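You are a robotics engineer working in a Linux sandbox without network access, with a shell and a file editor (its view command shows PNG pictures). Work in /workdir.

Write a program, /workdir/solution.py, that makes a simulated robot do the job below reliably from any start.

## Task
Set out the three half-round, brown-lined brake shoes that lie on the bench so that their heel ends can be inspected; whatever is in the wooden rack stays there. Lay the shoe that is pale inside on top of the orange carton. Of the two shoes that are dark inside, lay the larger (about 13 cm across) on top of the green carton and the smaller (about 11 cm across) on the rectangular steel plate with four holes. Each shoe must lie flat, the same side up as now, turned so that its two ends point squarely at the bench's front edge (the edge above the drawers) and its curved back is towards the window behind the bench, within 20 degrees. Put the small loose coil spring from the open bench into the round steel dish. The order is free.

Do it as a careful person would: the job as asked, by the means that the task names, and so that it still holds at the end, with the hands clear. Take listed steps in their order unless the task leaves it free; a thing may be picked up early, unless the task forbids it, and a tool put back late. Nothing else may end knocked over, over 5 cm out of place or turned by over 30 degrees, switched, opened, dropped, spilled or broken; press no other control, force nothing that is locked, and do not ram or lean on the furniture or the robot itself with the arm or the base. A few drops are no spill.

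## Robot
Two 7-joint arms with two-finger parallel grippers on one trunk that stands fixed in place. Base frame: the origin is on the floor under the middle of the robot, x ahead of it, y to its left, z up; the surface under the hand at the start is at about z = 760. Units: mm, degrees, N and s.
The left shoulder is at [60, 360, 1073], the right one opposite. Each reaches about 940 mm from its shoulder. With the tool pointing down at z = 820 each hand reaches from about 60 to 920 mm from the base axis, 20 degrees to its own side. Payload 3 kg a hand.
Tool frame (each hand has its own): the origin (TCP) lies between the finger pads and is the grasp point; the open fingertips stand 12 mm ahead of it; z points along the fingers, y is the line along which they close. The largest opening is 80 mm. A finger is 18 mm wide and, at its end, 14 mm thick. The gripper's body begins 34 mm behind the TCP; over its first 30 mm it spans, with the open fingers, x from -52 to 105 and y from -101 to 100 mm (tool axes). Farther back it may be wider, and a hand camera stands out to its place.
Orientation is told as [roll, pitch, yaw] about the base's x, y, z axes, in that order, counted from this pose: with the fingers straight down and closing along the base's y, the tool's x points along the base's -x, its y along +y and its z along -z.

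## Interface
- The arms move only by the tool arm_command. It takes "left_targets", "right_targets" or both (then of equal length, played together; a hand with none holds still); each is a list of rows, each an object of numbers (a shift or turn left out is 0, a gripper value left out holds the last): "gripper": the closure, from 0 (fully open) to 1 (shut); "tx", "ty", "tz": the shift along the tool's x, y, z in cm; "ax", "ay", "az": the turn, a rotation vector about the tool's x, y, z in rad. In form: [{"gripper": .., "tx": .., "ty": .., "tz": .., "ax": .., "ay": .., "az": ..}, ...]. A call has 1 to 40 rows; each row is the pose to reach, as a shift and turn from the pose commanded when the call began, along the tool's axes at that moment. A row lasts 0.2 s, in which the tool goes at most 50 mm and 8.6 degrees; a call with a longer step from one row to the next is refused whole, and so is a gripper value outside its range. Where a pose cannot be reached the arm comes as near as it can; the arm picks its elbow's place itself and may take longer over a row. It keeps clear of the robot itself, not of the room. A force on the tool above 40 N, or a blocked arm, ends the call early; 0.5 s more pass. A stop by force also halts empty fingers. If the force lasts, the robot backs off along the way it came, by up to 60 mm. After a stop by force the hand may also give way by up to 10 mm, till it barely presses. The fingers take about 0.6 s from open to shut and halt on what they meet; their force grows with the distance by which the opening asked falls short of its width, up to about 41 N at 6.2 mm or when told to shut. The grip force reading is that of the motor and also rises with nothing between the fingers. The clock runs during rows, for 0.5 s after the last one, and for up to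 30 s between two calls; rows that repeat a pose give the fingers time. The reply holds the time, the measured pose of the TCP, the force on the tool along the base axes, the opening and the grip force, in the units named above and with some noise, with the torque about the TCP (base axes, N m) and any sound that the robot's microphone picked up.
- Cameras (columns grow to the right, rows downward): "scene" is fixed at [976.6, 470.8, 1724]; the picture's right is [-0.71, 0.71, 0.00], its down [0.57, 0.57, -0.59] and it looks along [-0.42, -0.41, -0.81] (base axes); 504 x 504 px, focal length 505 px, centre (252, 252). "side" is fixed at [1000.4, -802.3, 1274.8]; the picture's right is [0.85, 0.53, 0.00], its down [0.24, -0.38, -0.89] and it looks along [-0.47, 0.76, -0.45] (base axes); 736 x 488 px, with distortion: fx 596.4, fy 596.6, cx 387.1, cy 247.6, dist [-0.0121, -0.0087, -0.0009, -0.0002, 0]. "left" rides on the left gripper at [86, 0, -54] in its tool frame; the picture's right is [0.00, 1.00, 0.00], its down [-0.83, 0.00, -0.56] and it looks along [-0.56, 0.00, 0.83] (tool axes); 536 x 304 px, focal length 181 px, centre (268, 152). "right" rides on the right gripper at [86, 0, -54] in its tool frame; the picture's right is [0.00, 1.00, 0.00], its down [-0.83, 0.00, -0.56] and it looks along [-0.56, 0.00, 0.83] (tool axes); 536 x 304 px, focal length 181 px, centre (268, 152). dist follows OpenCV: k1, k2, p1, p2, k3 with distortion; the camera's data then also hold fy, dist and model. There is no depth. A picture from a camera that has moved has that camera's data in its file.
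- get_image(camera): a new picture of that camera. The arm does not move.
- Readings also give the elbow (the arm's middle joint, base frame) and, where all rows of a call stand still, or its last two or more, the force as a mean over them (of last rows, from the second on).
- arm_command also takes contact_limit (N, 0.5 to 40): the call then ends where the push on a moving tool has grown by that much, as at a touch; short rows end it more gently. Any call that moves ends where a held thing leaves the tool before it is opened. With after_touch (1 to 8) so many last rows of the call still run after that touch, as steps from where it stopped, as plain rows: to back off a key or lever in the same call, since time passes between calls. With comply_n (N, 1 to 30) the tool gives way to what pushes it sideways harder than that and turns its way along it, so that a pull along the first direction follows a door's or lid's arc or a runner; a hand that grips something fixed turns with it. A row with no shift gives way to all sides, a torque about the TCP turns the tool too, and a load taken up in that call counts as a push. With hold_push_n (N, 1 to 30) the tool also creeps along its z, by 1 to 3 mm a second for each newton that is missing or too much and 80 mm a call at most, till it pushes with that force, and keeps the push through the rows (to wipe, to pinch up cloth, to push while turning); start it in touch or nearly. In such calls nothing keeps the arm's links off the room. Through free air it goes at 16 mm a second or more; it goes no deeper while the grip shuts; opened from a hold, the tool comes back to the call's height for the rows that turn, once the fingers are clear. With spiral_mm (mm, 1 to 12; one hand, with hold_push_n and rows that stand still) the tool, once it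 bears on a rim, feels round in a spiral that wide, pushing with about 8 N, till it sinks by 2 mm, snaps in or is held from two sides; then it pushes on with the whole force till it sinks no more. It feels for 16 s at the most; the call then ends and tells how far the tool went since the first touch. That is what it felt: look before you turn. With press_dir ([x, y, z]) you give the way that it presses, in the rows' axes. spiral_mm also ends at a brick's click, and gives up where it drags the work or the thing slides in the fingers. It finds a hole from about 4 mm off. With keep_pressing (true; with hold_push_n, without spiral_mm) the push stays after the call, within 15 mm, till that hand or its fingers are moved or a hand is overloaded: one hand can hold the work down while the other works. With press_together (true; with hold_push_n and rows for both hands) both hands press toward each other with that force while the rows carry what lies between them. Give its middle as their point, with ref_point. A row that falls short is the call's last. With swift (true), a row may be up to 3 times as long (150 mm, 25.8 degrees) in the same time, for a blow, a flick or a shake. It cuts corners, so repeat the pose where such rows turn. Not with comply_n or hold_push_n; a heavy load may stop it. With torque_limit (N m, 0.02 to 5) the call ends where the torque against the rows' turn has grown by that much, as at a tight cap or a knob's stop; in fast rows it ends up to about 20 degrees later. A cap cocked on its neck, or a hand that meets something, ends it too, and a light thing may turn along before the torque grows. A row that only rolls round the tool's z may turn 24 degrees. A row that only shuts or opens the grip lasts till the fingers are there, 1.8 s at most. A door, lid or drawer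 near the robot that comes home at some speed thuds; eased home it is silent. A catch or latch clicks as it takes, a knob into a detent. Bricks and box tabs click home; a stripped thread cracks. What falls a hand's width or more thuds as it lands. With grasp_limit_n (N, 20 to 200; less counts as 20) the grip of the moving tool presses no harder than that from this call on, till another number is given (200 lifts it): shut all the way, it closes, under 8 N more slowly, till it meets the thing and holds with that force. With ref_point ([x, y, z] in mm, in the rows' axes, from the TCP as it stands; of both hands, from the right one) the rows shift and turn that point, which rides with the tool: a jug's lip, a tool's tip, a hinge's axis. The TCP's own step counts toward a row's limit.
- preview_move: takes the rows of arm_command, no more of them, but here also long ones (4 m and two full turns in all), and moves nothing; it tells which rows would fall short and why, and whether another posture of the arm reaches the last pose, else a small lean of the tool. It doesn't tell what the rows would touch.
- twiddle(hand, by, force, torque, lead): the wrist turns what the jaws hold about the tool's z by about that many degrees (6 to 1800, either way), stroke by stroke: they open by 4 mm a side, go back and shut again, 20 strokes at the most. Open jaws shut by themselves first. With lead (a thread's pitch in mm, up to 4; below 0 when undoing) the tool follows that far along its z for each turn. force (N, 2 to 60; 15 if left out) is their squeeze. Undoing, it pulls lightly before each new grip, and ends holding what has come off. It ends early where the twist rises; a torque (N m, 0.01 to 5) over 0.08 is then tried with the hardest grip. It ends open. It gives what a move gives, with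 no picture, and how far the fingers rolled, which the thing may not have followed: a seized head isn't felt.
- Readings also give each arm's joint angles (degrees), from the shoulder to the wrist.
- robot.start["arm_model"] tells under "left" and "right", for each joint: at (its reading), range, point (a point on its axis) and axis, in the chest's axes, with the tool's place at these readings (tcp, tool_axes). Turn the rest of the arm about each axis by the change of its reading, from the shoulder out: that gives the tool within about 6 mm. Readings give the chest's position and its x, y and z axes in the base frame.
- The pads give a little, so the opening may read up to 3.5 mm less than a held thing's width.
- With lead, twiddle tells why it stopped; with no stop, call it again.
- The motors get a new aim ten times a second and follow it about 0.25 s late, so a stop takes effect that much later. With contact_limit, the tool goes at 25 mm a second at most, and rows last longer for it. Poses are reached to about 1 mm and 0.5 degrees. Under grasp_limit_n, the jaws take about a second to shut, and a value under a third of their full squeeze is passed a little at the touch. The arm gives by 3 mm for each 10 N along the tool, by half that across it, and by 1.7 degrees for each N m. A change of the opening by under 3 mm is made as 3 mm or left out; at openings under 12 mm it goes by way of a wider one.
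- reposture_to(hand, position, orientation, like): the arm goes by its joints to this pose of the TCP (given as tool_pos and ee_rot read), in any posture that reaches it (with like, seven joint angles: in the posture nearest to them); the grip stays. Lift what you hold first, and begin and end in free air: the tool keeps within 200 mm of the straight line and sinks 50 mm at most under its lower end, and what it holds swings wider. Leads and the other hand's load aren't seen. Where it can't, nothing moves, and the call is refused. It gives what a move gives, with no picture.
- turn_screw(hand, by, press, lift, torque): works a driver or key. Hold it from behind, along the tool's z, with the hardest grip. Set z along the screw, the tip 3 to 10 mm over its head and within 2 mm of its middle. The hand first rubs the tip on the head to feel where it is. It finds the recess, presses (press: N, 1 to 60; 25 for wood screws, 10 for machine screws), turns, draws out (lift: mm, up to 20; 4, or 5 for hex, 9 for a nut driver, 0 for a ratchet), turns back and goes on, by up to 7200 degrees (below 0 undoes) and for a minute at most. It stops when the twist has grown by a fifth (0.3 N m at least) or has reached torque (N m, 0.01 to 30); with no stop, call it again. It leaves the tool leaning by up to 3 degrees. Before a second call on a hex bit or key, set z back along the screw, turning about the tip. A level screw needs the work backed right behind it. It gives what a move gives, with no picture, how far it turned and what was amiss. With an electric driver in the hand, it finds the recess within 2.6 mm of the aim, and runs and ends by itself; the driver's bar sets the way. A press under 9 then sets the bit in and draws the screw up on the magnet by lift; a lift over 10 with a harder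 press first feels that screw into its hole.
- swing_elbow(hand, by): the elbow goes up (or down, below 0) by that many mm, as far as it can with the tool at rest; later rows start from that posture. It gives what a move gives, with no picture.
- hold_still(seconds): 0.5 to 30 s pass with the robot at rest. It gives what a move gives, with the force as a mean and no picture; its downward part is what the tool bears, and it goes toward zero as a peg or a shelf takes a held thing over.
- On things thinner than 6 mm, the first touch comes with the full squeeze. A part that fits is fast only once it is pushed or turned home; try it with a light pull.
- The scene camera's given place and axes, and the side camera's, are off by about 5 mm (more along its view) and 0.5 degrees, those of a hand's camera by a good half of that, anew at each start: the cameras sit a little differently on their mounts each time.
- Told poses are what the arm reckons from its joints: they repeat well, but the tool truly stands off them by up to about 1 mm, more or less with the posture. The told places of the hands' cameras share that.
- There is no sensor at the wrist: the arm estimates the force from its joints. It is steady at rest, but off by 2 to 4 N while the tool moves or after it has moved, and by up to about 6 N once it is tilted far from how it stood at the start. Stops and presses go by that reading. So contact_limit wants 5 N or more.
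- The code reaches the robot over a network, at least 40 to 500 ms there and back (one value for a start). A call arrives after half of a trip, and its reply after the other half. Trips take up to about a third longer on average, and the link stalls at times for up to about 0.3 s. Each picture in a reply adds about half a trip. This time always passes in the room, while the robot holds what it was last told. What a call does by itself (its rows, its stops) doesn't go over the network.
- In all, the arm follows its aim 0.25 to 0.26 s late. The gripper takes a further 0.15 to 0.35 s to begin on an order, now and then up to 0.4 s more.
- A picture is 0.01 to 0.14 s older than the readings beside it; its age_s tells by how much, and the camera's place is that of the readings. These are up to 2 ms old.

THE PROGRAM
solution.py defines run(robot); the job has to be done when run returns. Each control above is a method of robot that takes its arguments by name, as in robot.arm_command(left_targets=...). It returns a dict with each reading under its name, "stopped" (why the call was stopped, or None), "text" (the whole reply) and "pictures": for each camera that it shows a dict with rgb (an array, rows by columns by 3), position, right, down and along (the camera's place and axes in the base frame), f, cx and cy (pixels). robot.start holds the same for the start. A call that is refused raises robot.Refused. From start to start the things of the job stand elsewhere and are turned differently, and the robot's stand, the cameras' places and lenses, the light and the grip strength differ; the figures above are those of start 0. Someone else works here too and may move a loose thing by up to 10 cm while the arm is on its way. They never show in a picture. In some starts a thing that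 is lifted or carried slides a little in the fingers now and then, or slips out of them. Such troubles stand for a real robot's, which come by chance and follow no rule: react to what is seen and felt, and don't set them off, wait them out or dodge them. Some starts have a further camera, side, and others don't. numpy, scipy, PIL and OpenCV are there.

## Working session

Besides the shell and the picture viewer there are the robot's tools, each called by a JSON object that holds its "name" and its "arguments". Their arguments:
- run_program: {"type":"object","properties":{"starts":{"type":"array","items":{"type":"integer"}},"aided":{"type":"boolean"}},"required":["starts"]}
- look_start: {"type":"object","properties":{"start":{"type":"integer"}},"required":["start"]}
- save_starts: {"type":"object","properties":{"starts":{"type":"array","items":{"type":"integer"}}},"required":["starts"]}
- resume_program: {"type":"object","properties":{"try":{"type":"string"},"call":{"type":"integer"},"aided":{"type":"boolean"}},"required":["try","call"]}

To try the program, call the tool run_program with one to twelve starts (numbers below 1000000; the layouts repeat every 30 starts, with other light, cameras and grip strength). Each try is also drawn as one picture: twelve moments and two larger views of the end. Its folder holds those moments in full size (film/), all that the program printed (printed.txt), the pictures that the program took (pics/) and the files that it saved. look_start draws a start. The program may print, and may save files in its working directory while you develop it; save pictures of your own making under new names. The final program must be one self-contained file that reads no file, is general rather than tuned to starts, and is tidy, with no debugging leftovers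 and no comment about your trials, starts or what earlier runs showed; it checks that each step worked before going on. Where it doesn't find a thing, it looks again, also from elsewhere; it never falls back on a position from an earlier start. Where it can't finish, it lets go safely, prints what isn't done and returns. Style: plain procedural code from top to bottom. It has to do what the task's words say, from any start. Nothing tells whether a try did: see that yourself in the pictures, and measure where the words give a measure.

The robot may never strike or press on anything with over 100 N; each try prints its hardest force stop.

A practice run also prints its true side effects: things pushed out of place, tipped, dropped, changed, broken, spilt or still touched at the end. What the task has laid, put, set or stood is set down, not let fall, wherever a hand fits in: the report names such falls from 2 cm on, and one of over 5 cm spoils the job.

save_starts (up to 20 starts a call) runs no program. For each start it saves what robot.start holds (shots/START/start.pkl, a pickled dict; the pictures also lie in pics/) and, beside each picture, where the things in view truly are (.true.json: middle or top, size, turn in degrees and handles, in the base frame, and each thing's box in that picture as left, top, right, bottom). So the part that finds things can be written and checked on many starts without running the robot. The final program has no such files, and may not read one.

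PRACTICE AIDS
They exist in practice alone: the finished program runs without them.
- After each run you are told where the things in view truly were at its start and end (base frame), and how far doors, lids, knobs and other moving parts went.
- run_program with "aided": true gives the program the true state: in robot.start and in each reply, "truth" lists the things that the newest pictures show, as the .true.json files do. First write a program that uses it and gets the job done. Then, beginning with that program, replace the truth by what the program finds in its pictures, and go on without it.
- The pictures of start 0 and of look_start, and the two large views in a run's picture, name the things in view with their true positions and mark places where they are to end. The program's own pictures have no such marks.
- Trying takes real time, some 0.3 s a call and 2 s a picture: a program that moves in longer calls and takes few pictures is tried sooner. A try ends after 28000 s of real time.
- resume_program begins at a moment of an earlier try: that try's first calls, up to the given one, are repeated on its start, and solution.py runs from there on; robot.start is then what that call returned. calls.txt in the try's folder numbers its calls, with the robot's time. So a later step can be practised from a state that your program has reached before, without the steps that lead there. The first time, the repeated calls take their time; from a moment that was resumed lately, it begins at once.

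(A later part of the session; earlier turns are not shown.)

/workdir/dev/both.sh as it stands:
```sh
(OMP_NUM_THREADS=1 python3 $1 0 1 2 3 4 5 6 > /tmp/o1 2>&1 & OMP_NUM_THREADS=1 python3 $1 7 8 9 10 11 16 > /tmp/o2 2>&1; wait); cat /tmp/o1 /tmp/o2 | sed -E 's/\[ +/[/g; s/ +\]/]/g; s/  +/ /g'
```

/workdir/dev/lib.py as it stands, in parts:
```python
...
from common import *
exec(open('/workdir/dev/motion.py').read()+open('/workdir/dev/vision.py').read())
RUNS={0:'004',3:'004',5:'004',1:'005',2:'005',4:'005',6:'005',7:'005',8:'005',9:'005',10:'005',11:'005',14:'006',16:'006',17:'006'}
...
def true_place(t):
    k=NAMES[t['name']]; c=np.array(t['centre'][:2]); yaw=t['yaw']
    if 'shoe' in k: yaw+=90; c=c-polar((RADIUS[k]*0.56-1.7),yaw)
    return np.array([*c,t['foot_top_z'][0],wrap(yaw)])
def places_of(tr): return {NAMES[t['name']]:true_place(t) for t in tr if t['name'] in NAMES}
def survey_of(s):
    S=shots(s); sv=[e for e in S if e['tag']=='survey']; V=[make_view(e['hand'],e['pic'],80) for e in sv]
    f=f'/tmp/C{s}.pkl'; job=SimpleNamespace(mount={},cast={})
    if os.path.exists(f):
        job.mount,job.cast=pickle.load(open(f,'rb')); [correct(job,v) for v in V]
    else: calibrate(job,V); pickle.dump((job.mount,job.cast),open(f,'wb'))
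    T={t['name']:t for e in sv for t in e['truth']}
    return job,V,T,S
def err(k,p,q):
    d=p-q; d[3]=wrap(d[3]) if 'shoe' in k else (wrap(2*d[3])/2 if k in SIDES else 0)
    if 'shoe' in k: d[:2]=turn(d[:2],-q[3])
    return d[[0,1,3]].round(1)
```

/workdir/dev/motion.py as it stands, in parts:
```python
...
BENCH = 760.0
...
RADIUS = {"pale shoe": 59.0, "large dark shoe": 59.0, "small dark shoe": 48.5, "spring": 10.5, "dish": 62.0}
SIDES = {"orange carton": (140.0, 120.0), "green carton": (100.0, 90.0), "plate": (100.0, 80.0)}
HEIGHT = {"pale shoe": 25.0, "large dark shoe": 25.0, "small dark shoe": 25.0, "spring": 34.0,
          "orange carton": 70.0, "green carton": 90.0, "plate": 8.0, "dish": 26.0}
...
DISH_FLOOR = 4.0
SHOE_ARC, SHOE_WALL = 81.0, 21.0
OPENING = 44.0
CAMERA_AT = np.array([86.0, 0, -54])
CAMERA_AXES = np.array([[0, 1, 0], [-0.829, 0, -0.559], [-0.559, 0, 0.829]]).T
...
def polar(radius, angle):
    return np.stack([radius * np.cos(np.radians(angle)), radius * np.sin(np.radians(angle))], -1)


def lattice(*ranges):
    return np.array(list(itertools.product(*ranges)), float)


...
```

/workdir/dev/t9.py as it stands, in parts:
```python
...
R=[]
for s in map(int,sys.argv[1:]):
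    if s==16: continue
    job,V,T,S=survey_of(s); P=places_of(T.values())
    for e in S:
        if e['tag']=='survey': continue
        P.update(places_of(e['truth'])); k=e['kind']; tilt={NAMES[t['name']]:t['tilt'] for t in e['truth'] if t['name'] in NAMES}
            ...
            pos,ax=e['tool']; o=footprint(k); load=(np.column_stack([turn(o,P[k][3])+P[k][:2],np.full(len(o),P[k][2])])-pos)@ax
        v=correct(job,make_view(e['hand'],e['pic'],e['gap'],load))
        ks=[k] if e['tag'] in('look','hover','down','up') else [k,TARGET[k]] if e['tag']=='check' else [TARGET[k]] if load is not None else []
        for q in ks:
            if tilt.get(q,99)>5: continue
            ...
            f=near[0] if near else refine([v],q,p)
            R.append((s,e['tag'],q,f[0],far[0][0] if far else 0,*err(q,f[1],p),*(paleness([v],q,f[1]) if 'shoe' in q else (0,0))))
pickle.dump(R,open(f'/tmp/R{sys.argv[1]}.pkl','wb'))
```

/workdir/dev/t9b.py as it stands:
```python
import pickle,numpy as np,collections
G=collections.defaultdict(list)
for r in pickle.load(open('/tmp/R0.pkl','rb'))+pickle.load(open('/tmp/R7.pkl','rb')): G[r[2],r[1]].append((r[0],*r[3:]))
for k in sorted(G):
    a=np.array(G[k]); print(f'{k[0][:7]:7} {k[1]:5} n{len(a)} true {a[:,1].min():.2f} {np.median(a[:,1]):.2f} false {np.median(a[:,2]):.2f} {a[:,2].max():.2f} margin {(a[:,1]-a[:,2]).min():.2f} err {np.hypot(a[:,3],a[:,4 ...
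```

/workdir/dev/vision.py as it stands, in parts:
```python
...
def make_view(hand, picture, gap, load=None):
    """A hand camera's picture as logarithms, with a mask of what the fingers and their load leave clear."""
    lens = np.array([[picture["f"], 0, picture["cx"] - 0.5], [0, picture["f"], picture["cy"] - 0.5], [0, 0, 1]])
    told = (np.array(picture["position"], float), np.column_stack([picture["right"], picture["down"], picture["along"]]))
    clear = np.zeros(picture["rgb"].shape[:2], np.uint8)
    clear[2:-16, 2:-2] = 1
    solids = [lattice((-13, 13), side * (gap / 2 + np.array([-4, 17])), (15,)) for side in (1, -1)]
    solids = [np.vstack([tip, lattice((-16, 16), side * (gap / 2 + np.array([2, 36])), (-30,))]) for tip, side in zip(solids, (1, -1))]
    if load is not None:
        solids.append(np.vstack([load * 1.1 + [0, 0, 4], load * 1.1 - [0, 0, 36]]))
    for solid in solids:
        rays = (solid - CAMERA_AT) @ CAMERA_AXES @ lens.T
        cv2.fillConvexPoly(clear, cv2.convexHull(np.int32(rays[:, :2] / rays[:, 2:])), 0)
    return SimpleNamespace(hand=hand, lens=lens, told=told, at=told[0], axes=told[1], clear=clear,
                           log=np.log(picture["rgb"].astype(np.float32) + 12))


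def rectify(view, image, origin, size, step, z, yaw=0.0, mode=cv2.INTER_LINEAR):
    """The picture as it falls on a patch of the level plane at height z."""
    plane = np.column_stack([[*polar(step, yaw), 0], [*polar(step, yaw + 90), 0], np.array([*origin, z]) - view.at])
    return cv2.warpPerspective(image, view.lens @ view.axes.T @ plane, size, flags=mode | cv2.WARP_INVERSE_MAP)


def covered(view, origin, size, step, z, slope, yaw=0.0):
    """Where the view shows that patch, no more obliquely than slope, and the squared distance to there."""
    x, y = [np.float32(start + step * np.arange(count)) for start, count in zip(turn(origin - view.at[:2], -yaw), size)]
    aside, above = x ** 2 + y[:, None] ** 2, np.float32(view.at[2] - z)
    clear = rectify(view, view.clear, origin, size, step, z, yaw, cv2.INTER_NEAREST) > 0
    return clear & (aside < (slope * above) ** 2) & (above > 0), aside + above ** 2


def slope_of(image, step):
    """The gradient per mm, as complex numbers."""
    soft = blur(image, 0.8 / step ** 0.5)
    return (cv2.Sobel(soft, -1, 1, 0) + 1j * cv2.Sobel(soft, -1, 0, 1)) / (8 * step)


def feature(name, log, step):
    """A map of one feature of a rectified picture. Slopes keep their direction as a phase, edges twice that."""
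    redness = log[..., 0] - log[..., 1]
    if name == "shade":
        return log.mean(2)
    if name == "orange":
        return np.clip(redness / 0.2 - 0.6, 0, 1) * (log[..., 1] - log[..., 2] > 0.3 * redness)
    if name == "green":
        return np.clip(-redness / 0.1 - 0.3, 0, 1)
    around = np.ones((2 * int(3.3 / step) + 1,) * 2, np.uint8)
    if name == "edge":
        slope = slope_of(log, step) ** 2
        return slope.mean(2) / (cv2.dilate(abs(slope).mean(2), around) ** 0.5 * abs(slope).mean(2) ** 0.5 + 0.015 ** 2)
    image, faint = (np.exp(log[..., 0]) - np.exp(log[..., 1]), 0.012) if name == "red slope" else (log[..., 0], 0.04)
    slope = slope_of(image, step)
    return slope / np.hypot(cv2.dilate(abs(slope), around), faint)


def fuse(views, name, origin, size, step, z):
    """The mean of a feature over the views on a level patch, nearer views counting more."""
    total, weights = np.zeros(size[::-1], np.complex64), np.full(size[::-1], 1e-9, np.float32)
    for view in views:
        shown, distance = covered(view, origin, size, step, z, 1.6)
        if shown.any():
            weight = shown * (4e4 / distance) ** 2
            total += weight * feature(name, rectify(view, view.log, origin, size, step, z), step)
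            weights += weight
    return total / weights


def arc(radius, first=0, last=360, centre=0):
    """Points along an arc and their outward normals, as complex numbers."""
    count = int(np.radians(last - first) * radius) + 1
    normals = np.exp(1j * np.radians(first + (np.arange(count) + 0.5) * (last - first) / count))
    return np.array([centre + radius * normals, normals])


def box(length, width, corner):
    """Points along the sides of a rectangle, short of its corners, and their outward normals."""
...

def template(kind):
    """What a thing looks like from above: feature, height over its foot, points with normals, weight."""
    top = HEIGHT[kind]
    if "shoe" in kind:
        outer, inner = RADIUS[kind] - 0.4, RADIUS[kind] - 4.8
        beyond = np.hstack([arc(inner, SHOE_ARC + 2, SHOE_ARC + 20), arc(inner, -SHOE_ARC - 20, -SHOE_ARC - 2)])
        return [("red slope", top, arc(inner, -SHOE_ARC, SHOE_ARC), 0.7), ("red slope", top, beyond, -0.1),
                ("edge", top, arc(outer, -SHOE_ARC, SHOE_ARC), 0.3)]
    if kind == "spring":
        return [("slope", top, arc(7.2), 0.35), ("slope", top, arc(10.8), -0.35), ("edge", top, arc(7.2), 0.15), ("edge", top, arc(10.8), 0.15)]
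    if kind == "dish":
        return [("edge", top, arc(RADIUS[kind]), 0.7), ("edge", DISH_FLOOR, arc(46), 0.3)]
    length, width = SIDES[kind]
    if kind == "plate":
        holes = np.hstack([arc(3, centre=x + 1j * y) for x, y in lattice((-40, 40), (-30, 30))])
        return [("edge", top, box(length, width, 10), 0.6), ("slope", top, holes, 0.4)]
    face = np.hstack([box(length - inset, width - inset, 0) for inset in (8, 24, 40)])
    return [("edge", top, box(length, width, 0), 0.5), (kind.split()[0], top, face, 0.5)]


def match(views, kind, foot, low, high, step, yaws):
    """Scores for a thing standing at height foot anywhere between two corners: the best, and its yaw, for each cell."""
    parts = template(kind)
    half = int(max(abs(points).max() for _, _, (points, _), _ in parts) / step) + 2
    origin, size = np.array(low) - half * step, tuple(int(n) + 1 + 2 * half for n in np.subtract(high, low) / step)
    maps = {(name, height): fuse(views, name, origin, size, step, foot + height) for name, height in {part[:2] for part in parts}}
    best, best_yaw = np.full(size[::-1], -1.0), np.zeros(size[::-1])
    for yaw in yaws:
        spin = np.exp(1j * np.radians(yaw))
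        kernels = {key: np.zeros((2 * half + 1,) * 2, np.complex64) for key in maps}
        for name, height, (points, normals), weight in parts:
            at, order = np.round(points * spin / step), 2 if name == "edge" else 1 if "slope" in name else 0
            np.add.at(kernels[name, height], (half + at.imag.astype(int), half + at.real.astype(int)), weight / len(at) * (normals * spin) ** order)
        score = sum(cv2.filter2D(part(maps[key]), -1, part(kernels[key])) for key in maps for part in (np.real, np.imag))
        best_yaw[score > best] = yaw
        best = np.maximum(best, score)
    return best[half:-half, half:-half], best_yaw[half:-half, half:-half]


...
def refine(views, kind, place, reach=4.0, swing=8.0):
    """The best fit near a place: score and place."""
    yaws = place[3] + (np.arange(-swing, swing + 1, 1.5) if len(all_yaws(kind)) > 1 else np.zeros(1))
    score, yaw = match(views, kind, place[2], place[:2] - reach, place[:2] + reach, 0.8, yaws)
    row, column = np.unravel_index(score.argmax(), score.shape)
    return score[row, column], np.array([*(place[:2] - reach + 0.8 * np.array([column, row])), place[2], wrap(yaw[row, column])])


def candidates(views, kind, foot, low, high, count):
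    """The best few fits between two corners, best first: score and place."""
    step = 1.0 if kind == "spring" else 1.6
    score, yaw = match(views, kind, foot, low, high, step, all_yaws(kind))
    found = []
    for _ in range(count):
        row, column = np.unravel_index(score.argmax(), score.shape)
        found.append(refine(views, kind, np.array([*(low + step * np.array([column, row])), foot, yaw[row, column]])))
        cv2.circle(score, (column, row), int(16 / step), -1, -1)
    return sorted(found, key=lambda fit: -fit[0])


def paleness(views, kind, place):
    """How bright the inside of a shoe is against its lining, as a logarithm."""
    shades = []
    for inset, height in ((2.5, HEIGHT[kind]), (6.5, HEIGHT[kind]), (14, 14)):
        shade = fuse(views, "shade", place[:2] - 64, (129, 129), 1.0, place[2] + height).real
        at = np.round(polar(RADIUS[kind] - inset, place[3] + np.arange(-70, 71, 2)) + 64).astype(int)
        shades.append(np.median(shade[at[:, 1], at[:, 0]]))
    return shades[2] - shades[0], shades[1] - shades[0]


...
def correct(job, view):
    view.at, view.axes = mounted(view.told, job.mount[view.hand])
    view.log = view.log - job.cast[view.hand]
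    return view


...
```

View /workdir/dev/a.png

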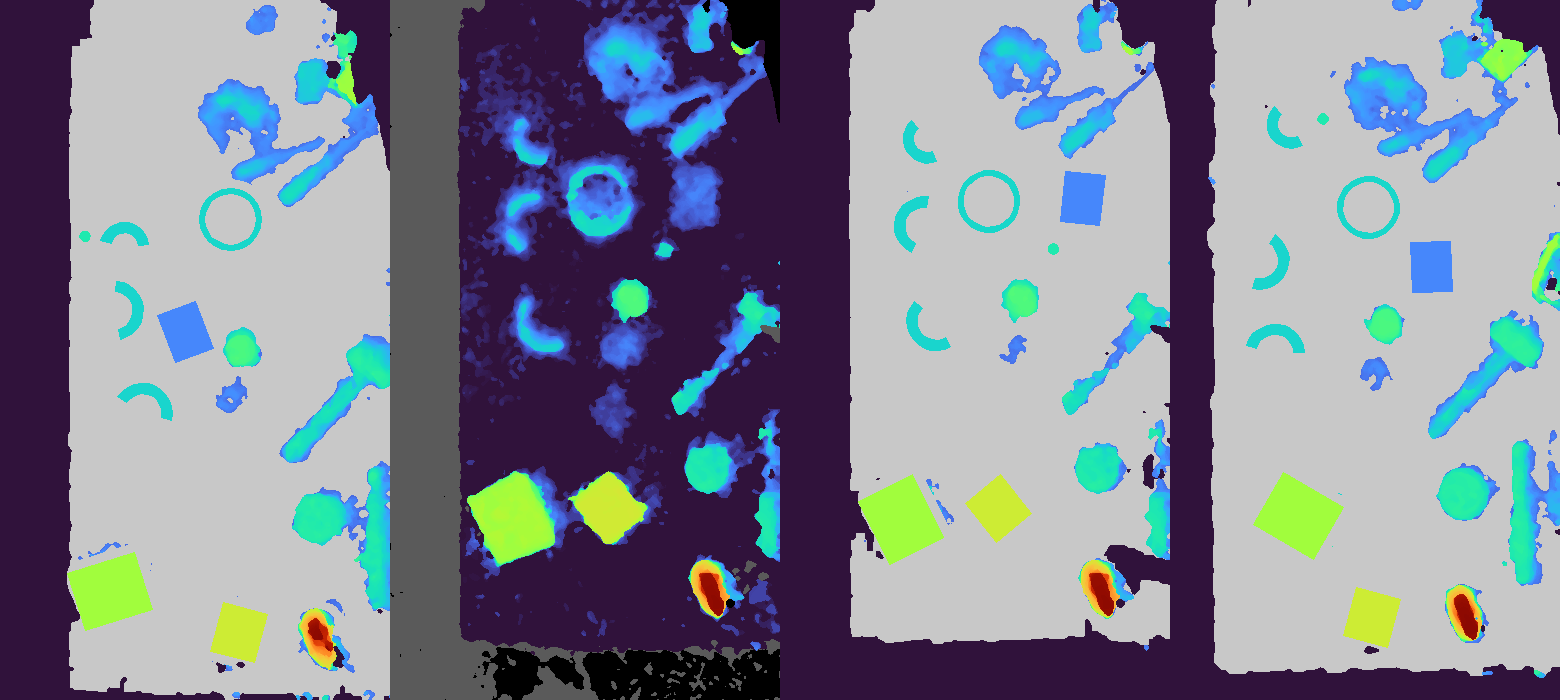

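```bash
cd /workdir/dev; python3 - <<'E'
s=open('vision.py').read()
s=s.replace('''        return np.clip(redness / 0.2 - 0.6, 0, 1) * (log[..., 1] - log[..., 2] > 0.3 * redness)''','''        return np.clip(redness / 0.2 - 0.6, 0, 1) * (log[..., 1] - log[..., 2] > 0.3 * redness) - 1''')
s=s.replace('''        return np.clip(-redness / 0.1 - 0.3, 0, 1)''','''        return np.clip(-redness / 0.1 - 0.3, 0, 1) - 1''')
a=s.index('def fuse'); b=s.index('def arc')
s=s[:a]+'''def fuse(views, name, origin, size, step, z):
    """The mean of a feature over the views on a level patch, nearer views counting more."""
    total, weights = np.zeros(size[::-1], np.complex64), np.zeros(size[::-1], np.float32)
    for view in views:
        shown, distance = covered(view, origin, size, step, z, 4.0 if len(views) == 1 else 1.6)
        if shown.any():
            weight = shown * (4e4 / distance) ** 2
            weights += weight
            if name != "hidden":
                total += weight * feature(name, rectify(view, view.log, origin, size, step, z), step)
    return np.complex64(weights == 0) if name == "hidden" else total / (weights + 1e-9)


'''+s[b:]
a=s.index('def template'); b=s.index('def match')
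s=s[:a]+'''def template(kind):
    """What a thing looks like from above: feature, height over its foot, points with normals, weight."""
    top = HEIGHT[kind]
    if "shoe" in kind:
        outer, inner = RADIUS[kind] - 0.4, RADIUS[kind] - 4.8
        beyond = np.hstack([arc(inner, SHOE_ARC + 2, SHOE_ARC + 20), arc(inner, -SHOE_ARC - 20, -SHOE_ARC - 2)])
        return [("red slope", top, arc(inner, -SHOE_ARC, SHOE_ARC), 0.7), ("red slope", top, beyond, -0.1),
                ("edge", top, arc(outer, -SHOE_ARC, SHOE_ARC), 0.3), ("hidden", top, arc(inner, -SHOE_ARC, SHOE_ARC), 0.25)]
    if kind == "spring":
        return [("slope", top, arc(7.2), 0.35), ("slope", top, arc(10.8), -0.35), ("edge", top, arc(7.2), 0.15), ("edge", top, arc(10.8), 0.15)]
    if kind == "fallen spring":
        points = lattice(range(-25, 26), range(-16, 17)) @ [1, 1j]
        coils = (abs(points.real) < 17) & (abs(points.imag) < 9)
        return [("edge", 16, np.array([part, np.ones(len(part))]), weight) for part, weight in ((points[coils], 1.0), (points[~coils], -0.8))]
    if kind == "dish":
        return [("edge", top, arc(RADIUS[kind]), 0.7), ("edge", DISH_FLOOR, arc(46), 0.3), ("hidden", top, arc(RADIUS[kind]), 0.2)]
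    length, width = SIDES[kind]
    if kind == "plate":
        holes = np.hstack([arc(3, centre=x + 1j * y) for x, y in lattice((-40, 40), (-30, 30))])
        return [("edge", top, box(length, width, 10), 0.6), ("slope", top, holes, 0.4), ("hidden", top, box(length, width, 10), 0.25)]
    face = np.hstack([box(length - inset, width - inset, 0) for inset in (8, 24, 40)])
    return [("edge", top, box(length, width, 0), 1.0), (kind.split()[0], top, face, 0.4), ("hidden", top, box(length, width, 0), 0.2)]


'''+s[b:]
s=s.replace('''    solids = [lattice((-13, 13), side * (gap / 2 + np.array([-4, 17])), (15,)) for side in (1, -1)]
    solids = [np.vstack([tip, lattice((-16, 16), side * (gap / 2 + np.array([2, 36])), (-30,))]) for tip, side in zip(solids, (1, -1))]
    if load is not None:
        solids.append(np.vstack([load * 1.1 + [0, 0, 4], load * 1.1 - [0, 0, 36]]))
''','''    solids = [np.vstack([lattice((-13, 13), side * (gap / 2 + np.array([-4, 17])), (15,)),
                         lattice((-16, 16), side * (gap / 2 + np.array([2, 36])), (-30,))]) for side in (1, -1) if gap is not None]
    if load is not None:
        solids.append(np.vstack([load * 1.05 + [0, 0, 4], load * 1.05 - [0, 0, 27]]))
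''')
s=s.replace('''step = 1.0 if kind == "spring" else 1.6''','''step = 1.0 if "spring" in kind else 1.6''')
s=s.replace('''    return shades[2] - shades[0], shades[1] - shades[0]''','''    return np.mean(shades[1:]) - shades[0]''')
open('vision.py','w').write(s)
s=open('motion.py').read()
s=s.replace('"plate": (100.0, 80.0)}','"plate": (100.0, 80.0), "fallen spring": (34.0, 21.0)}').replace('"spring": 34.0,','"spring": 34.0, "fallen spring": 21.0,')
open('motion.py','w').write(s)
s=open('t9.py').read()
s=s.replace("make_view(e['hand'],e['pic'],e['gap'],load)","make_view(e['hand'],e['pic'],None if e['tag'] in('down','shut') else e['gap'],load)")
s=s.replace("('look','hover','down','up')","('look','hover','shut')").replace("if e['tag']=='survey': continue","if e['tag'] in('survey','second'): continue").replace("if s==16","if s in(16,)")
s=s.replace("            R.append(","            wrong=max(refine([v],q,p+np.r_[polar(d,a),0,0],6,12)[0] for d,a in ((20,10),(40,100),(30,200),(60,290)))\n            R.append(").replace("*(paleness([v],q,f[1]) if 'shoe' in q else (0,0))","wrong")
s=s.replace("        for q in ks:","""        if e['tag']=='lost' and k=='spring':
            p=P[k]
            for q in ('spring','fallen spring'): print(s,tilt.get(k),q,[(round(a,2),err(q,b,p+[0,0,0,0]).tolist()) for a,b in candidates([v],q,BENCH,p[:2]-100,p[:2]+100,3)])
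        for q in ks:""")
open('t9.py','w').write(s)
s=open('t9b.py').read()
s=s.replace("f'pale {a[:,6].min():.2f} {a[:,6].max():.2f}' if 'shoe' in k[0] else ''","f'absent {a[:,6].max():.2f}'")
open('t9b.py','w').write(s)
E
time bash both.sh t9.py | sed 's/np.float32//g; s/np.float64//g'; python3 t9b.py
```

```text
1 90 spring [((0.17), [72.0, -64.0, 0.0]), ((0.16), [37.8, -54.8, 0.0]), ((0.16), [55.0, -54.0, 0.0])]
1 90 fallen spring [((0.31), [6.2, 0.0, -89.5]), ((0.26), [93.8, 98.6, -57.5]), ((0.23), [25.0, 19.0, 12.0])]
6 0 spring [((0.4), [1.0, 0.0, 0.0]), ((0.2), [-26.0, -47.0, 0.0]), ((0.19), [63.2, -49.0, 0.0])]
6 0 fallen spring [((0.26), [-26.0, -43.0, 48.0]), ((0.26), [-38.0, -104.0, -4.5]), ((0.26), [90.2, 23.0, -10.5])]
6 90 spring [((0.19), [24.0, -35.0, 0.0]), ((0.18), [21.2, 49.6, 0.0]), ((0.16), [64.0, 64.0, 0.0])]
6 90 fallen spring [((0.29), [-2.8, 0.0, -90.0]), ((0.26), [83.0, 96.0, 12.5]), ((0.25), [54.0, 57.8, 32.5])]
dish    carry n10 true 0.40 0.46 false 0.21 0.26 margin 0.18 err 2.5 0.0 absent 0.22 []
dish    check n10 true 0.44 0.46 false 0.18 0.22 margin 0.24 err 1.8 0.0 absent 0.17 []
dish    over  n10 true 0.33 0.40 false 0.22 0.28 margin 0.11 err 2.5 0.0 absent 0.27 []
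green c carry n12 true 0.32 0.42 false 0.28 0.36 margin 0.02 err 6.4 1.5 absent 0.25 [6]
green c check n12 true 0.17 0.29 false 0.15 0.21 margin 0.05 err 1.8 2.0 absent 0.04 []
green c over  n12 true 0.31 0.37 false 0.29 0.37 margin -0.00 err 4.0 1.0 absent 0.27 [1 6 7]
large d check n12 true 0.35 0.55 false 0.33 0.38 margin 0.02 err 5.7 8.0 absent 0.24 []
large d hover n14 true 0.43 0.51 false 0.31 0.37 margin 0.06 err 2.9 4.5 absent 0.30 []
large d look  n14 true 0.45 0.55 false 0.29 0.35 margin 0.15 err 2.3 3.5 absent 0.28 []
large d shut  n14 true 0.41 0.49 false 0.32 0.34 margin 0.08 err 3.3 5.5 absent 0.26 []
orange  carry n11 true 0.40 0.47 false 0.31 0.42 margin 0.08 err 4.9 1.0 absent 0.31 []
orange  check n11 true 0.54 0.60 false 0.25 0.32 margin 0.23 err 1.8 1.0 absent 0.23 []
orange  over  n11 true 0.39 0.42 false 0.30 0.37 margin 0.03 err 5.8 1.0 absent 0.30 []
pale sh check n11 true 0.60 0.70 false 0.33 0.51 margin 0.19 err 1.8 3.5 absent 0.26 []
pale sh hover n14 true 0.51 0.68 false 0.30 0.35 margin 0.19 err 2.3 7.5 absent 0.30 []
pale sh look  n14 true 0.66 0.73 false 0.28 0.30 margin 0.38 err 2.3 3.0 absent 0.31 []
pale sh shut  n14 true 0.44 0.61 false 0.32 0.34 margin 0.11 err 2.9 6.5 absent 0.26 []
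plate   carry n11 true 0.39 0.55 false 0.32 0.41 margin 0.07 err 1.6 1.0 absent 0.29 []
plate   check n11 true 0.54 0.62 false 0.28 0.34 margin 0.28 err 1.6 1.0 absent 0.22 []
plate   over  n11 true 0.40 0.46 false 0.36 0.41 margin 0.04 err 1.1 1.0 absent 0.29 []
small d check n11 true 0.57 0.60 false 0.31 0.43 margin 0.14 err 1.8 5.0 absent 0.17 []
small d hover n19 true 0.53 0.65 false 0.31 0.33 margin 0.20 err 2.6 7.5 absent 0.28 []
small d look  n19 true 0.55 0.64 false 0.27 0.31 margin 0.28 err 1.6 6.0 absent 0.28 []
small d shut  n19 true 0.47 0.66 false 0.32 0.36 margin 0.15 err 4.3 17.5 absent 0.28 []
spring  check n10 true 0.31 0.41 false 0.23 0.30 margin 0.08 err 2.2 0.0 absent 0.17 []
spring  hover n15 true 0.29 0.45 false 0.19 0.28 margin 0.13 err 2.2 0.0 absent 0.17 []
spring  look  n15 true 0.23 0.47 false 0.20 0.32 margin 0.01 err 2.2 0.0 absent 0.17 [2]
spring  shut  n13 true 0.22 0.50 false 0.21 0.43 margin -0.08 err 3.2 0.0 absent 0.17 [8]
real	5m23.027s
user	8m52.626s
sys	0m0.830s
```

```bash
cd /workdir/dev; python3 - <<'E'
s=open('vision.py').read()
a=s.index('def feature'); b=s.index('def fuse')
s=s[:a]+'''def feature(name, log, step):
    """A map of one feature of a rectified picture. Slopes keep their direction as a phase, edges twice that."""
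    around = np.ones((2 * int(3.3 / step) + 1,) * 2, np.uint8)
    redness = log[..., 0] - log[..., 1]
    if name == "shade":
        return log.mean(2)
    if name in ("orange", "green"):
        tint = (redness / 0.2 - 0.6) * (log[..., 1] - log[..., 2] > 0.3 * redness) if name == "orange" else -redness / 0.1 - 0.3
        return cv2.morphologyEx(np.clip(tint, 0, 1), cv2.MORPH_CLOSE, around, iterations=6) - 1
    if name == "edge":
        square = slope_of(log, step) ** 2
        strength = abs(square).mean(2)
        return square.mean(2) / (np.sqrt(cv2.dilate(strength, around) * strength) + 0.015 ** 2)
    if name == "red slope":
        slope, faint = slope_of(np.maximum(np.exp(log[..., 0]) - np.exp(log[..., 1]), 0), step), 0.012
    else:
        slope, faint = slope_of(log[..., 0], step), 0.04
    return slope / np.hypot(cv2.dilate(abs(slope), around), faint)


'''+s[b:]
a=s.index('        points = lattice(range(-25'); b=s.index('    if kind == "dish":\n        return [("edge", top, arc(RADIUS')
s=s[:a]+'''        points = lattice(np.arange(-24, 24.1, 0.5), range(-15, 16)) @ [1, 1j]
        body, ridge = (abs(points.real) < 17) & (abs(points.imag) < 9), (abs(points.real) < 14) & (abs(points.imag) < 7)
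        along, coils = np.array([points, 1 + 0 * points]), np.array([points, np.sin(2 * np.pi * points.real / SPRING_PITCH)])
        return [("slope", 18, coils[:, ridge], 1.0), ("edge", 18, along[:, body], 0.4), ("edge", 18, along[:, ~body], -0.4)]
'''+s[b:]
open('vision.py','w').write(s)
s=open('motion.py').read()
s=s.replace('OPENING = 44.0\n','SPRING_PITCH = 5.7\nOPENING = 44.0\n')
open('motion.py','w').write(s)
E
cat > t11.py <<'E'
import lib
from lib import *
for s in (1,6):
    job,V,T,S=survey_of(s)
    for e in S:
        t=[t for t in e['truth'] if t['name']=='clutch spring' and t['tilt']>45]
        if t and np.linalg.norm(np.array(t[0]['centre'])-e['pic']['position'])<330:
            v=correct(job,make_view(e['hand'],e['pic'],e['gap'])); p=true_place(t[0]); p[3]+=90
            out=[]
            for lib.SPRING_PITCH in (5.2,5.7,6.2):
                c=candidates([v],'fallen spring',BENCH,p[:2]-100,p[:2]+100,2); out.append(f"{c[0][0]:.2f}/{c[1][0]:.2f} {err('fallen spring',c[0][1],p)}")
            print(s,e['tag'],int(np.linalg.norm(np.array(t[0]['centre'])-e['pic']['position'])),*out)
lib.SPRING_PITCH=5.7
for s in (0,1,2,3,4,5,6,7,8,9,10,11):
    job,V,T,S=survey_of(s)
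    e=[e for e in S if e['tag']=='check' and e['kind']=='large dark shoe'][-1]; P=places_of(e['truth']); v=correct(job,make_view(e['hand'],e['pic'],80))
    for k in ('large dark shoe','green carton'):
        p=P[k]; c=candidates([v],k,p[2],p[:2]-25,p[:2]+25,1); print(f"{c[0][0]:.2f}",err(k,c[0][1],p),end=' ')
    print()
E
python3 t11.py | sed -E 's/\[ +/[/g; s/ +\]/]/g; s/  +/ /g'
```

```text
1 carry 173 0.17/0.13 [17.4 -0.4 13.] 0.13/0.13 [46. -26.8 -79.5] 0.17/0.14 [28. -72. 89.]
1 lost 218 0.37/0.23 [5.4 3.2 4.] 0.33/0.26 [5. 3. 4.] 0.22/0.20 [3. 8. 5.5]
1 down 324 0.02/0.02 [-50.8 -104. -52.] 0.03/0.02 [-54.8 -104. -49.] 0.03/0.02 [-54. -104. -49.]
1 shut 324 0.02/0.02 [-70. -98.2 -33.] 0.02/0.02 [-70. -98.2 -33.] 0.02/0.02 [-70. -98.2 -33.]
1 lift 329 0.17/0.15 [-61. -74. 58.5] 0.18/0.16 [-61. -73.8 57.] 0.17/0.15 [-60.8 -71.6 57.]
1 look 173 0.46/0.32 [3.6 1.8 4.] 0.38/0.24 [2.8 1.8 5.5] 0.28/0.25 [1. 7. -0.5]
1 hover 104 0.49/0.23 [1. 1. 5.5] 0.40/0.28 [1.8 1.8 5.5] 0.32/0.24 [0. 7. -0.5]
1 down 64 0.48/0.28 [3. 2. 2.5] 0.37/0.24 [3. 2. 0.5] 0.26/0.23 [-0.2 13. -1.]
1 shut 65 0.48/0.29 [3. 2. 4.] 0.37/0.25 [3. 2. 1.] 0.27/0.22 [0. 7. 2.5]
1 lift 88 0.43/0.26 [2.2 1.2 2.5] 0.37/0.27 [2.2 1.2 1.] 0.27/0.21 [0.8 7. -2.5]
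1 look 264 0.34/0.24 [3.6 0.8 12.] 0.29/0.20 [4. 1. 10.5] 0.20/0.17 [1. 6. 10.]
1 hover 248 0.27/0.17 [5. 4. 22.] 0.19/0.17 [5. 3. 13.5] 0.18/0.18 [-2. 30. 35.5]
1 down 236 0.08/0.07 [28. 69. -79.5] 0.09/0.08 [22. 89. -2.5] 0.09/0.08 [22.6 89.8 -2.]
1 shut 237 0.09/0.08 [27. 69. -84.5] 0.10/0.10 [21.2 89. 3.5] 0.11/0.10 [21. 89. -1.]
1 lift 243 0.27/0.18 [4. 2.8 22.] 0.20/0.19 [4.8 30.6 34.] 0.22/0.16 [9.8 26.6 40.5]
1 carry 243 0.26/0.19 [4. 3. 22.] 0.19/0.19 [3. 28. 43.] 0.21/0.21 [-2. 31. 39.]
1 lost 266 0.34/0.23 [4. 2. 18.5] 0.27/0.22 [3. 1. 10.5] 0.20/0.19 [-5. 25. 35.5]
1 look 270 0.34/0.24 [2. -1. 12.] 0.29/0.23 [2. -1. 10.] 0.20/0.16 [1. 5. 5.5]
1 hover 255 0.27/0.24 [4. 3. 20.5] 0.19/0.19 [6.2 4.4 29.] 0.20/0.19 [-4. 28. 35.5]
1 down 243 0.06/0.05 [31.8 81. -76.5] 0.07/0.06 [31. 81. -76.5] 0.09/0.06 [35. 95. -43.]
1 shut 244 0.09/0.05 [34.4 80.4 -86.] 0.08/0.08 [34. 81. 89.5] 0.09/0.08 [21. 92. -1.]
1 lift 249 0.27/0.21 [1. 7. 22.5] 0.23/0.19 [8.8 26.6 42.] 0.22/0.17 [13. 22.8 43.]
1 carry 304 0.00/0.00 [-104. -104. 58.] 0.00/0.00 [-104. -104. 58.] 0.00/0.00 [-104. -104. 58.]
1 over 293 0.00/0.00 [-104. -104. 58.] 0.00/0.00 [-104. -104. 58.] 0.00/0.00 [-104. -104. 58.]
1 up 300 0.00/0.00 [-104. -104. 58.] 0.00/0.00 [-104. -104. 58.] 0.00/0.00 [-104. -104. 58.]
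1 check 314 0.00/0.00 [-90. 17. 58.] 0.00/0.00 [96. 17. 53.] 0.00/0.00 [-40. 18. 58.]
6 carry 144 0.17/0.15 [-19. -3. 13.] 0.20/0.15 [97. 15. -85.5] 0.18/0.17 [91.2 20. -89.]
6 lost 201 0.40/0.21 [1. 1. 8.] 0.30/0.23 [1. 1.8 3.] 0.22/0.17 [6. 4. 1.]
6 look 256 0.29/0.25 [2. -0.2 0.5] 0.26/0.21 [2.2 -0.6 -1.] 0.21/0.19 [18. -5. -33.5]
6 hover 228 0.21/0.15 [3. -2.8 -14.] 0.19/0.17 [88. 7. -85.5] 0.21/0.16 [88. 7. -82.5]
6 down 213 0.13/0.12 [-3. -7.2 -35.] 0.16/0.14 [-3. -9. -41.5] 0.19/0.16 [-2.8 -9.6 -40.]
6 shut 214 0.14/0.14 [-3. -8. -30.5] 0.16/0.15 [-13.8 -4.6 -38.5] 0.17/0.17 [-2. -8. -30.5]
6 lift 222 0.19/0.14 [3.8 -2.2 -14.5] 0.15/0.15 [4. -2.2 -10.5] 0.17/0.17 [-101.6 -57. 55.]
6 carry 238 0.14/0.14 [-41.8 75.6 3.5] 0.15/0.13 [-42. 76. 2.5] 0.15/0.14 [-41. 96. -38.]
6 lost 268 0.19/0.16 [2.8 -0.6 -7.] 0.18/0.16 [2.8 -0.6 -0.5] 0.17/0.16 [-22. -9. -19.]
6 look 276 0.20/0.16 [2.2 0.6 0.5] 0.19/0.17 [-20. -9. -24.] 0.19/0.16 [-20. -9. -23.5]
6 hover 247 0.16/0.16 [3. -2.8 -14.5] 0.16/0.16 [-31. -5. -59.] 0.18/0.16 [-23. -14. -65.5]
6 down 233 0.14/0.12 [-80.8 -65. 75.5] 0.11/0.11 [-65.2 -69. 47.] 0.12/0.11 [-72.6 -43.2 69.]
6 shut 233 0.12/0.10 [-74. -47. 64.5] 0.11/0.08 [-100.8 -75. -84.5] 0.12/0.11 [-102.4 -69.6 -81.]
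6 lift 241 0.16/0.15 [-49.6 -33.2 88.] 0.16/0.14 [-59.4 -36.8 -83.] 0.16/0.15 [-56. -36. 87.5]
6 carry 187 0.28/0.18 [4. -1. -9.] 0.25/0.19 [4. -1. -5.5] 0.20/0.20 [-1.2 -2.8 -1.]
6 lost 225 0.32/0.27 [3. -0.2 0.5] 0.28/0.19 [3. -1. -0.5] 0.22/0.18 [8. 1. -0.5]
6 look 268 0.23/0.19 [-7. -4. -7.] 0.23/0.20 [-18.2 -8.4 -25.5] 0.20/0.16 [-24. -8. -30.]
6 hover 229 0.15/0.14 [-31. -13.8 -41.] 0.16/0.14 [-3. 35. -52.] 0.16/0.14 [-2.8 36.2 -51.5]
6 down 215 0.14/0.11 [-34.2 29.2 1.] 0.15/0.12 [-35. 30. 0.] 0.13/0.12 [-39. 25. 8.]
6 shut 215 0.14/0.12 [-19.2 -14.2 -57.5] 0.14/0.13 [-14.2 -16. -62.5] 0.18/0.13 [-18. -10.2 -65.5]
6 lift 224 0.18/0.16 [4. -1. -19.] 0.15/0.14 [-11. 36. -51.] 0.18/0.16 [-18. -11. -67.]
6 carry 171 0.13/0.10 [93. -59. -25.5] 0.15/0.12 [98. -61. -15.] 0.16/0.11 [98. -61. -12.]
6 lost 212 0.31/0.19 [3. -3.8 -12.] 0.27/0.18 [8. -0.2 -2.5] 0.22/0.16 [8. 0. -0.5]
6 look 242 0.35/0.26 [2.2 0.6 0.5] 0.32/0.19 [2.2 1.4 2.5] 0.24/0.17 [8. 2. 1.]
6 hover 195 0.28/0.19 [3. 1.8 -6.] 0.23/0.18 [9. 0. -12.] 0.19/0.17 [9. 0.8 -9.]
6 down 178 0.13/0.12 [-79. -100.8 -5.5] 0.14/0.12 [-34.8 -70. 76.5] 0.13/0.11 [-34.8 -70. 76.]
6 shut 178 0.12/0.10 [58. -63. -30.] 0.14/0.12 [-34.8 -70. 76.5] 0.14/0.14 [-17. -78. 41.5]
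6 lift 187 0.15/0.14 [89. -70. 83.] 0.15/0.14 [92. -76. 74.5] 0.15/0.14 [91.2 -82.8 75.]
6 lost 220 0.33/0.24 [3. -0.2 0.5] 0.27/0.24 [3. -0.2 0.5] 0.21/0.20 [14. 0.4 -10.]
6 look 243 0.33/0.28 [2.2 0.6 0.5] 0.27/0.22 [8. 1.8 -1.] 0.23/0.16 [8. 1.2 -0.5]
6 hover 198 0.27/0.18 [4. -1.8 -9.] 0.23/0.17 [4. -1.8 -7.] 0.18/0.16 [91. 1. -82.5]
6 down 179 0.11/0.10 [63. -63.2 -30.5] 0.14/0.11 [-34.4 -70.2 78.] 0.13/0.12 [-35. -71. 76.]
6 shut 180 0.10/0.10 [55. -79. 43.] 0.13/0.11 [-32.8 -70. 81.5] 0.13/0.12 [-16.8 -79. 39.5]
6 lift 189 0.15/0.14 [97. -59. -20.5] 0.15/0.14 [100. -57. -37.] 0.15/0.15 [99.8 -57.4 -32.]
6 lost 222 0.32/0.25 [3. -0.2 0.5] 0.28/0.24 [3. -0.2 -0.5] 0.22/0.19 [8.2 0.8 -1.]
6 look 244 0.36/0.27 [2.2 0.6 0.5] 0.29/0.23 [8. 0. -5.5] 0.23/0.18 [8. 0.8 -1.]
6 hover 200 0.25/0.17 [4. -1.8 -15.] 0.21/0.18 [4. -1. -7.] 0.18/0.16 [98. 4. -85.5]
6 down 182 0.11/0.10 [63. -65. -30.5] 0.14/0.12 [-35. -71. 76.5] 0.13/0.13 [-35. -71. 76.]
6 shut 181 0.12/0.11 [27. -45. -89.] 0.13/0.12 [-35. -71. 76.5] 0.13/0.12 [-18. -79. 41.5]
6 lift 191 0.14/0.13 [98. -60. -24.] 0.17/0.14 [99. -58. -39.] 0.16/0.16 [99.8 -58. -41.5]
6 carry 163 0.09/0.07 [86. -97.2 -13.5] 0.10/0.08 [85.8 -99. -6.] 0.09/0.08 [91. -98.8 -5.5]
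6 lost 206 0.08/0.07 [93.8 -98. 0.5] 0.09/0.07 [93. -98. -5.5] 0.08/0.08 [98. -71. 41.]
0.56 [0.6 -1. 2.5] 0.43 [0.6 0.6 1.] 
0.57 [1.3 -1.1 -0.5] 0.39 [0.6 -1. -0.5] 
0.57 [0.6 -1.8 3.] 0.32 [1.4 -1. 0.] 
0.58 [-0.1 1.4 0.] 0.46 [-1. 0.6 0.] 
0.61 [-0.2 1.4 1.] 0.54 [-0.2 1.4 0.5] 
0.50 [1.4 -0.3 2.5] 0.41 [0.6 0.6 -1.] 
0.65 [-0.2 -0.2 1.] 0.42 [-0.2 0.6 -1.] 
0.66 [0.6 -0.2 3.] 0.56 [-0.2 0.6 -0.5] 
0.50 [-0.3 -1. 2.5] 0.46 [-1. -0.2 0.5] 
0.61 [1.4 -0.3 3.] 0.30 [-2.6 1.4 0.] 
0.59 [0.6 -0.2 1.] 0.49 [-0.2 0.6 0.5] 
0.53 [-0.2 -0.2 0.5] 0.51 [-0.2 0.6 -1.] 
```

```bash
cd /workdir/dev; cat > t11.py <<'E'
import lib
from lib import *
R=[]
for s in (1,6):
    job,V,T,S=survey_of(s)
    for e in S:
        t=[t for t in e['truth'] if t['name']=='clutch spring' and t['tilt']>45]
        if t and np.linalg.norm(np.array(t[0]['centre'])-e['pic']['position'])<225 and e['tag'] in('lost','look','hover'):
            v=correct(job,make_view(e['hand'],e['pic'],e['gap'])); p=true_place(t[0]); p[3]+=90; out=[]
            for lib.SPRING_PITCH in (4.6,4.8,5.0,5.2,5.4): out.append(refine([v],'fallen spring',p,6,12)[0])
            R.append(out)
print(len(R),np.mean(R,0).round(3))
E
python3 t11.py
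```

```text
11 [0.201 0.255 0.285 0.305 0.312]
```

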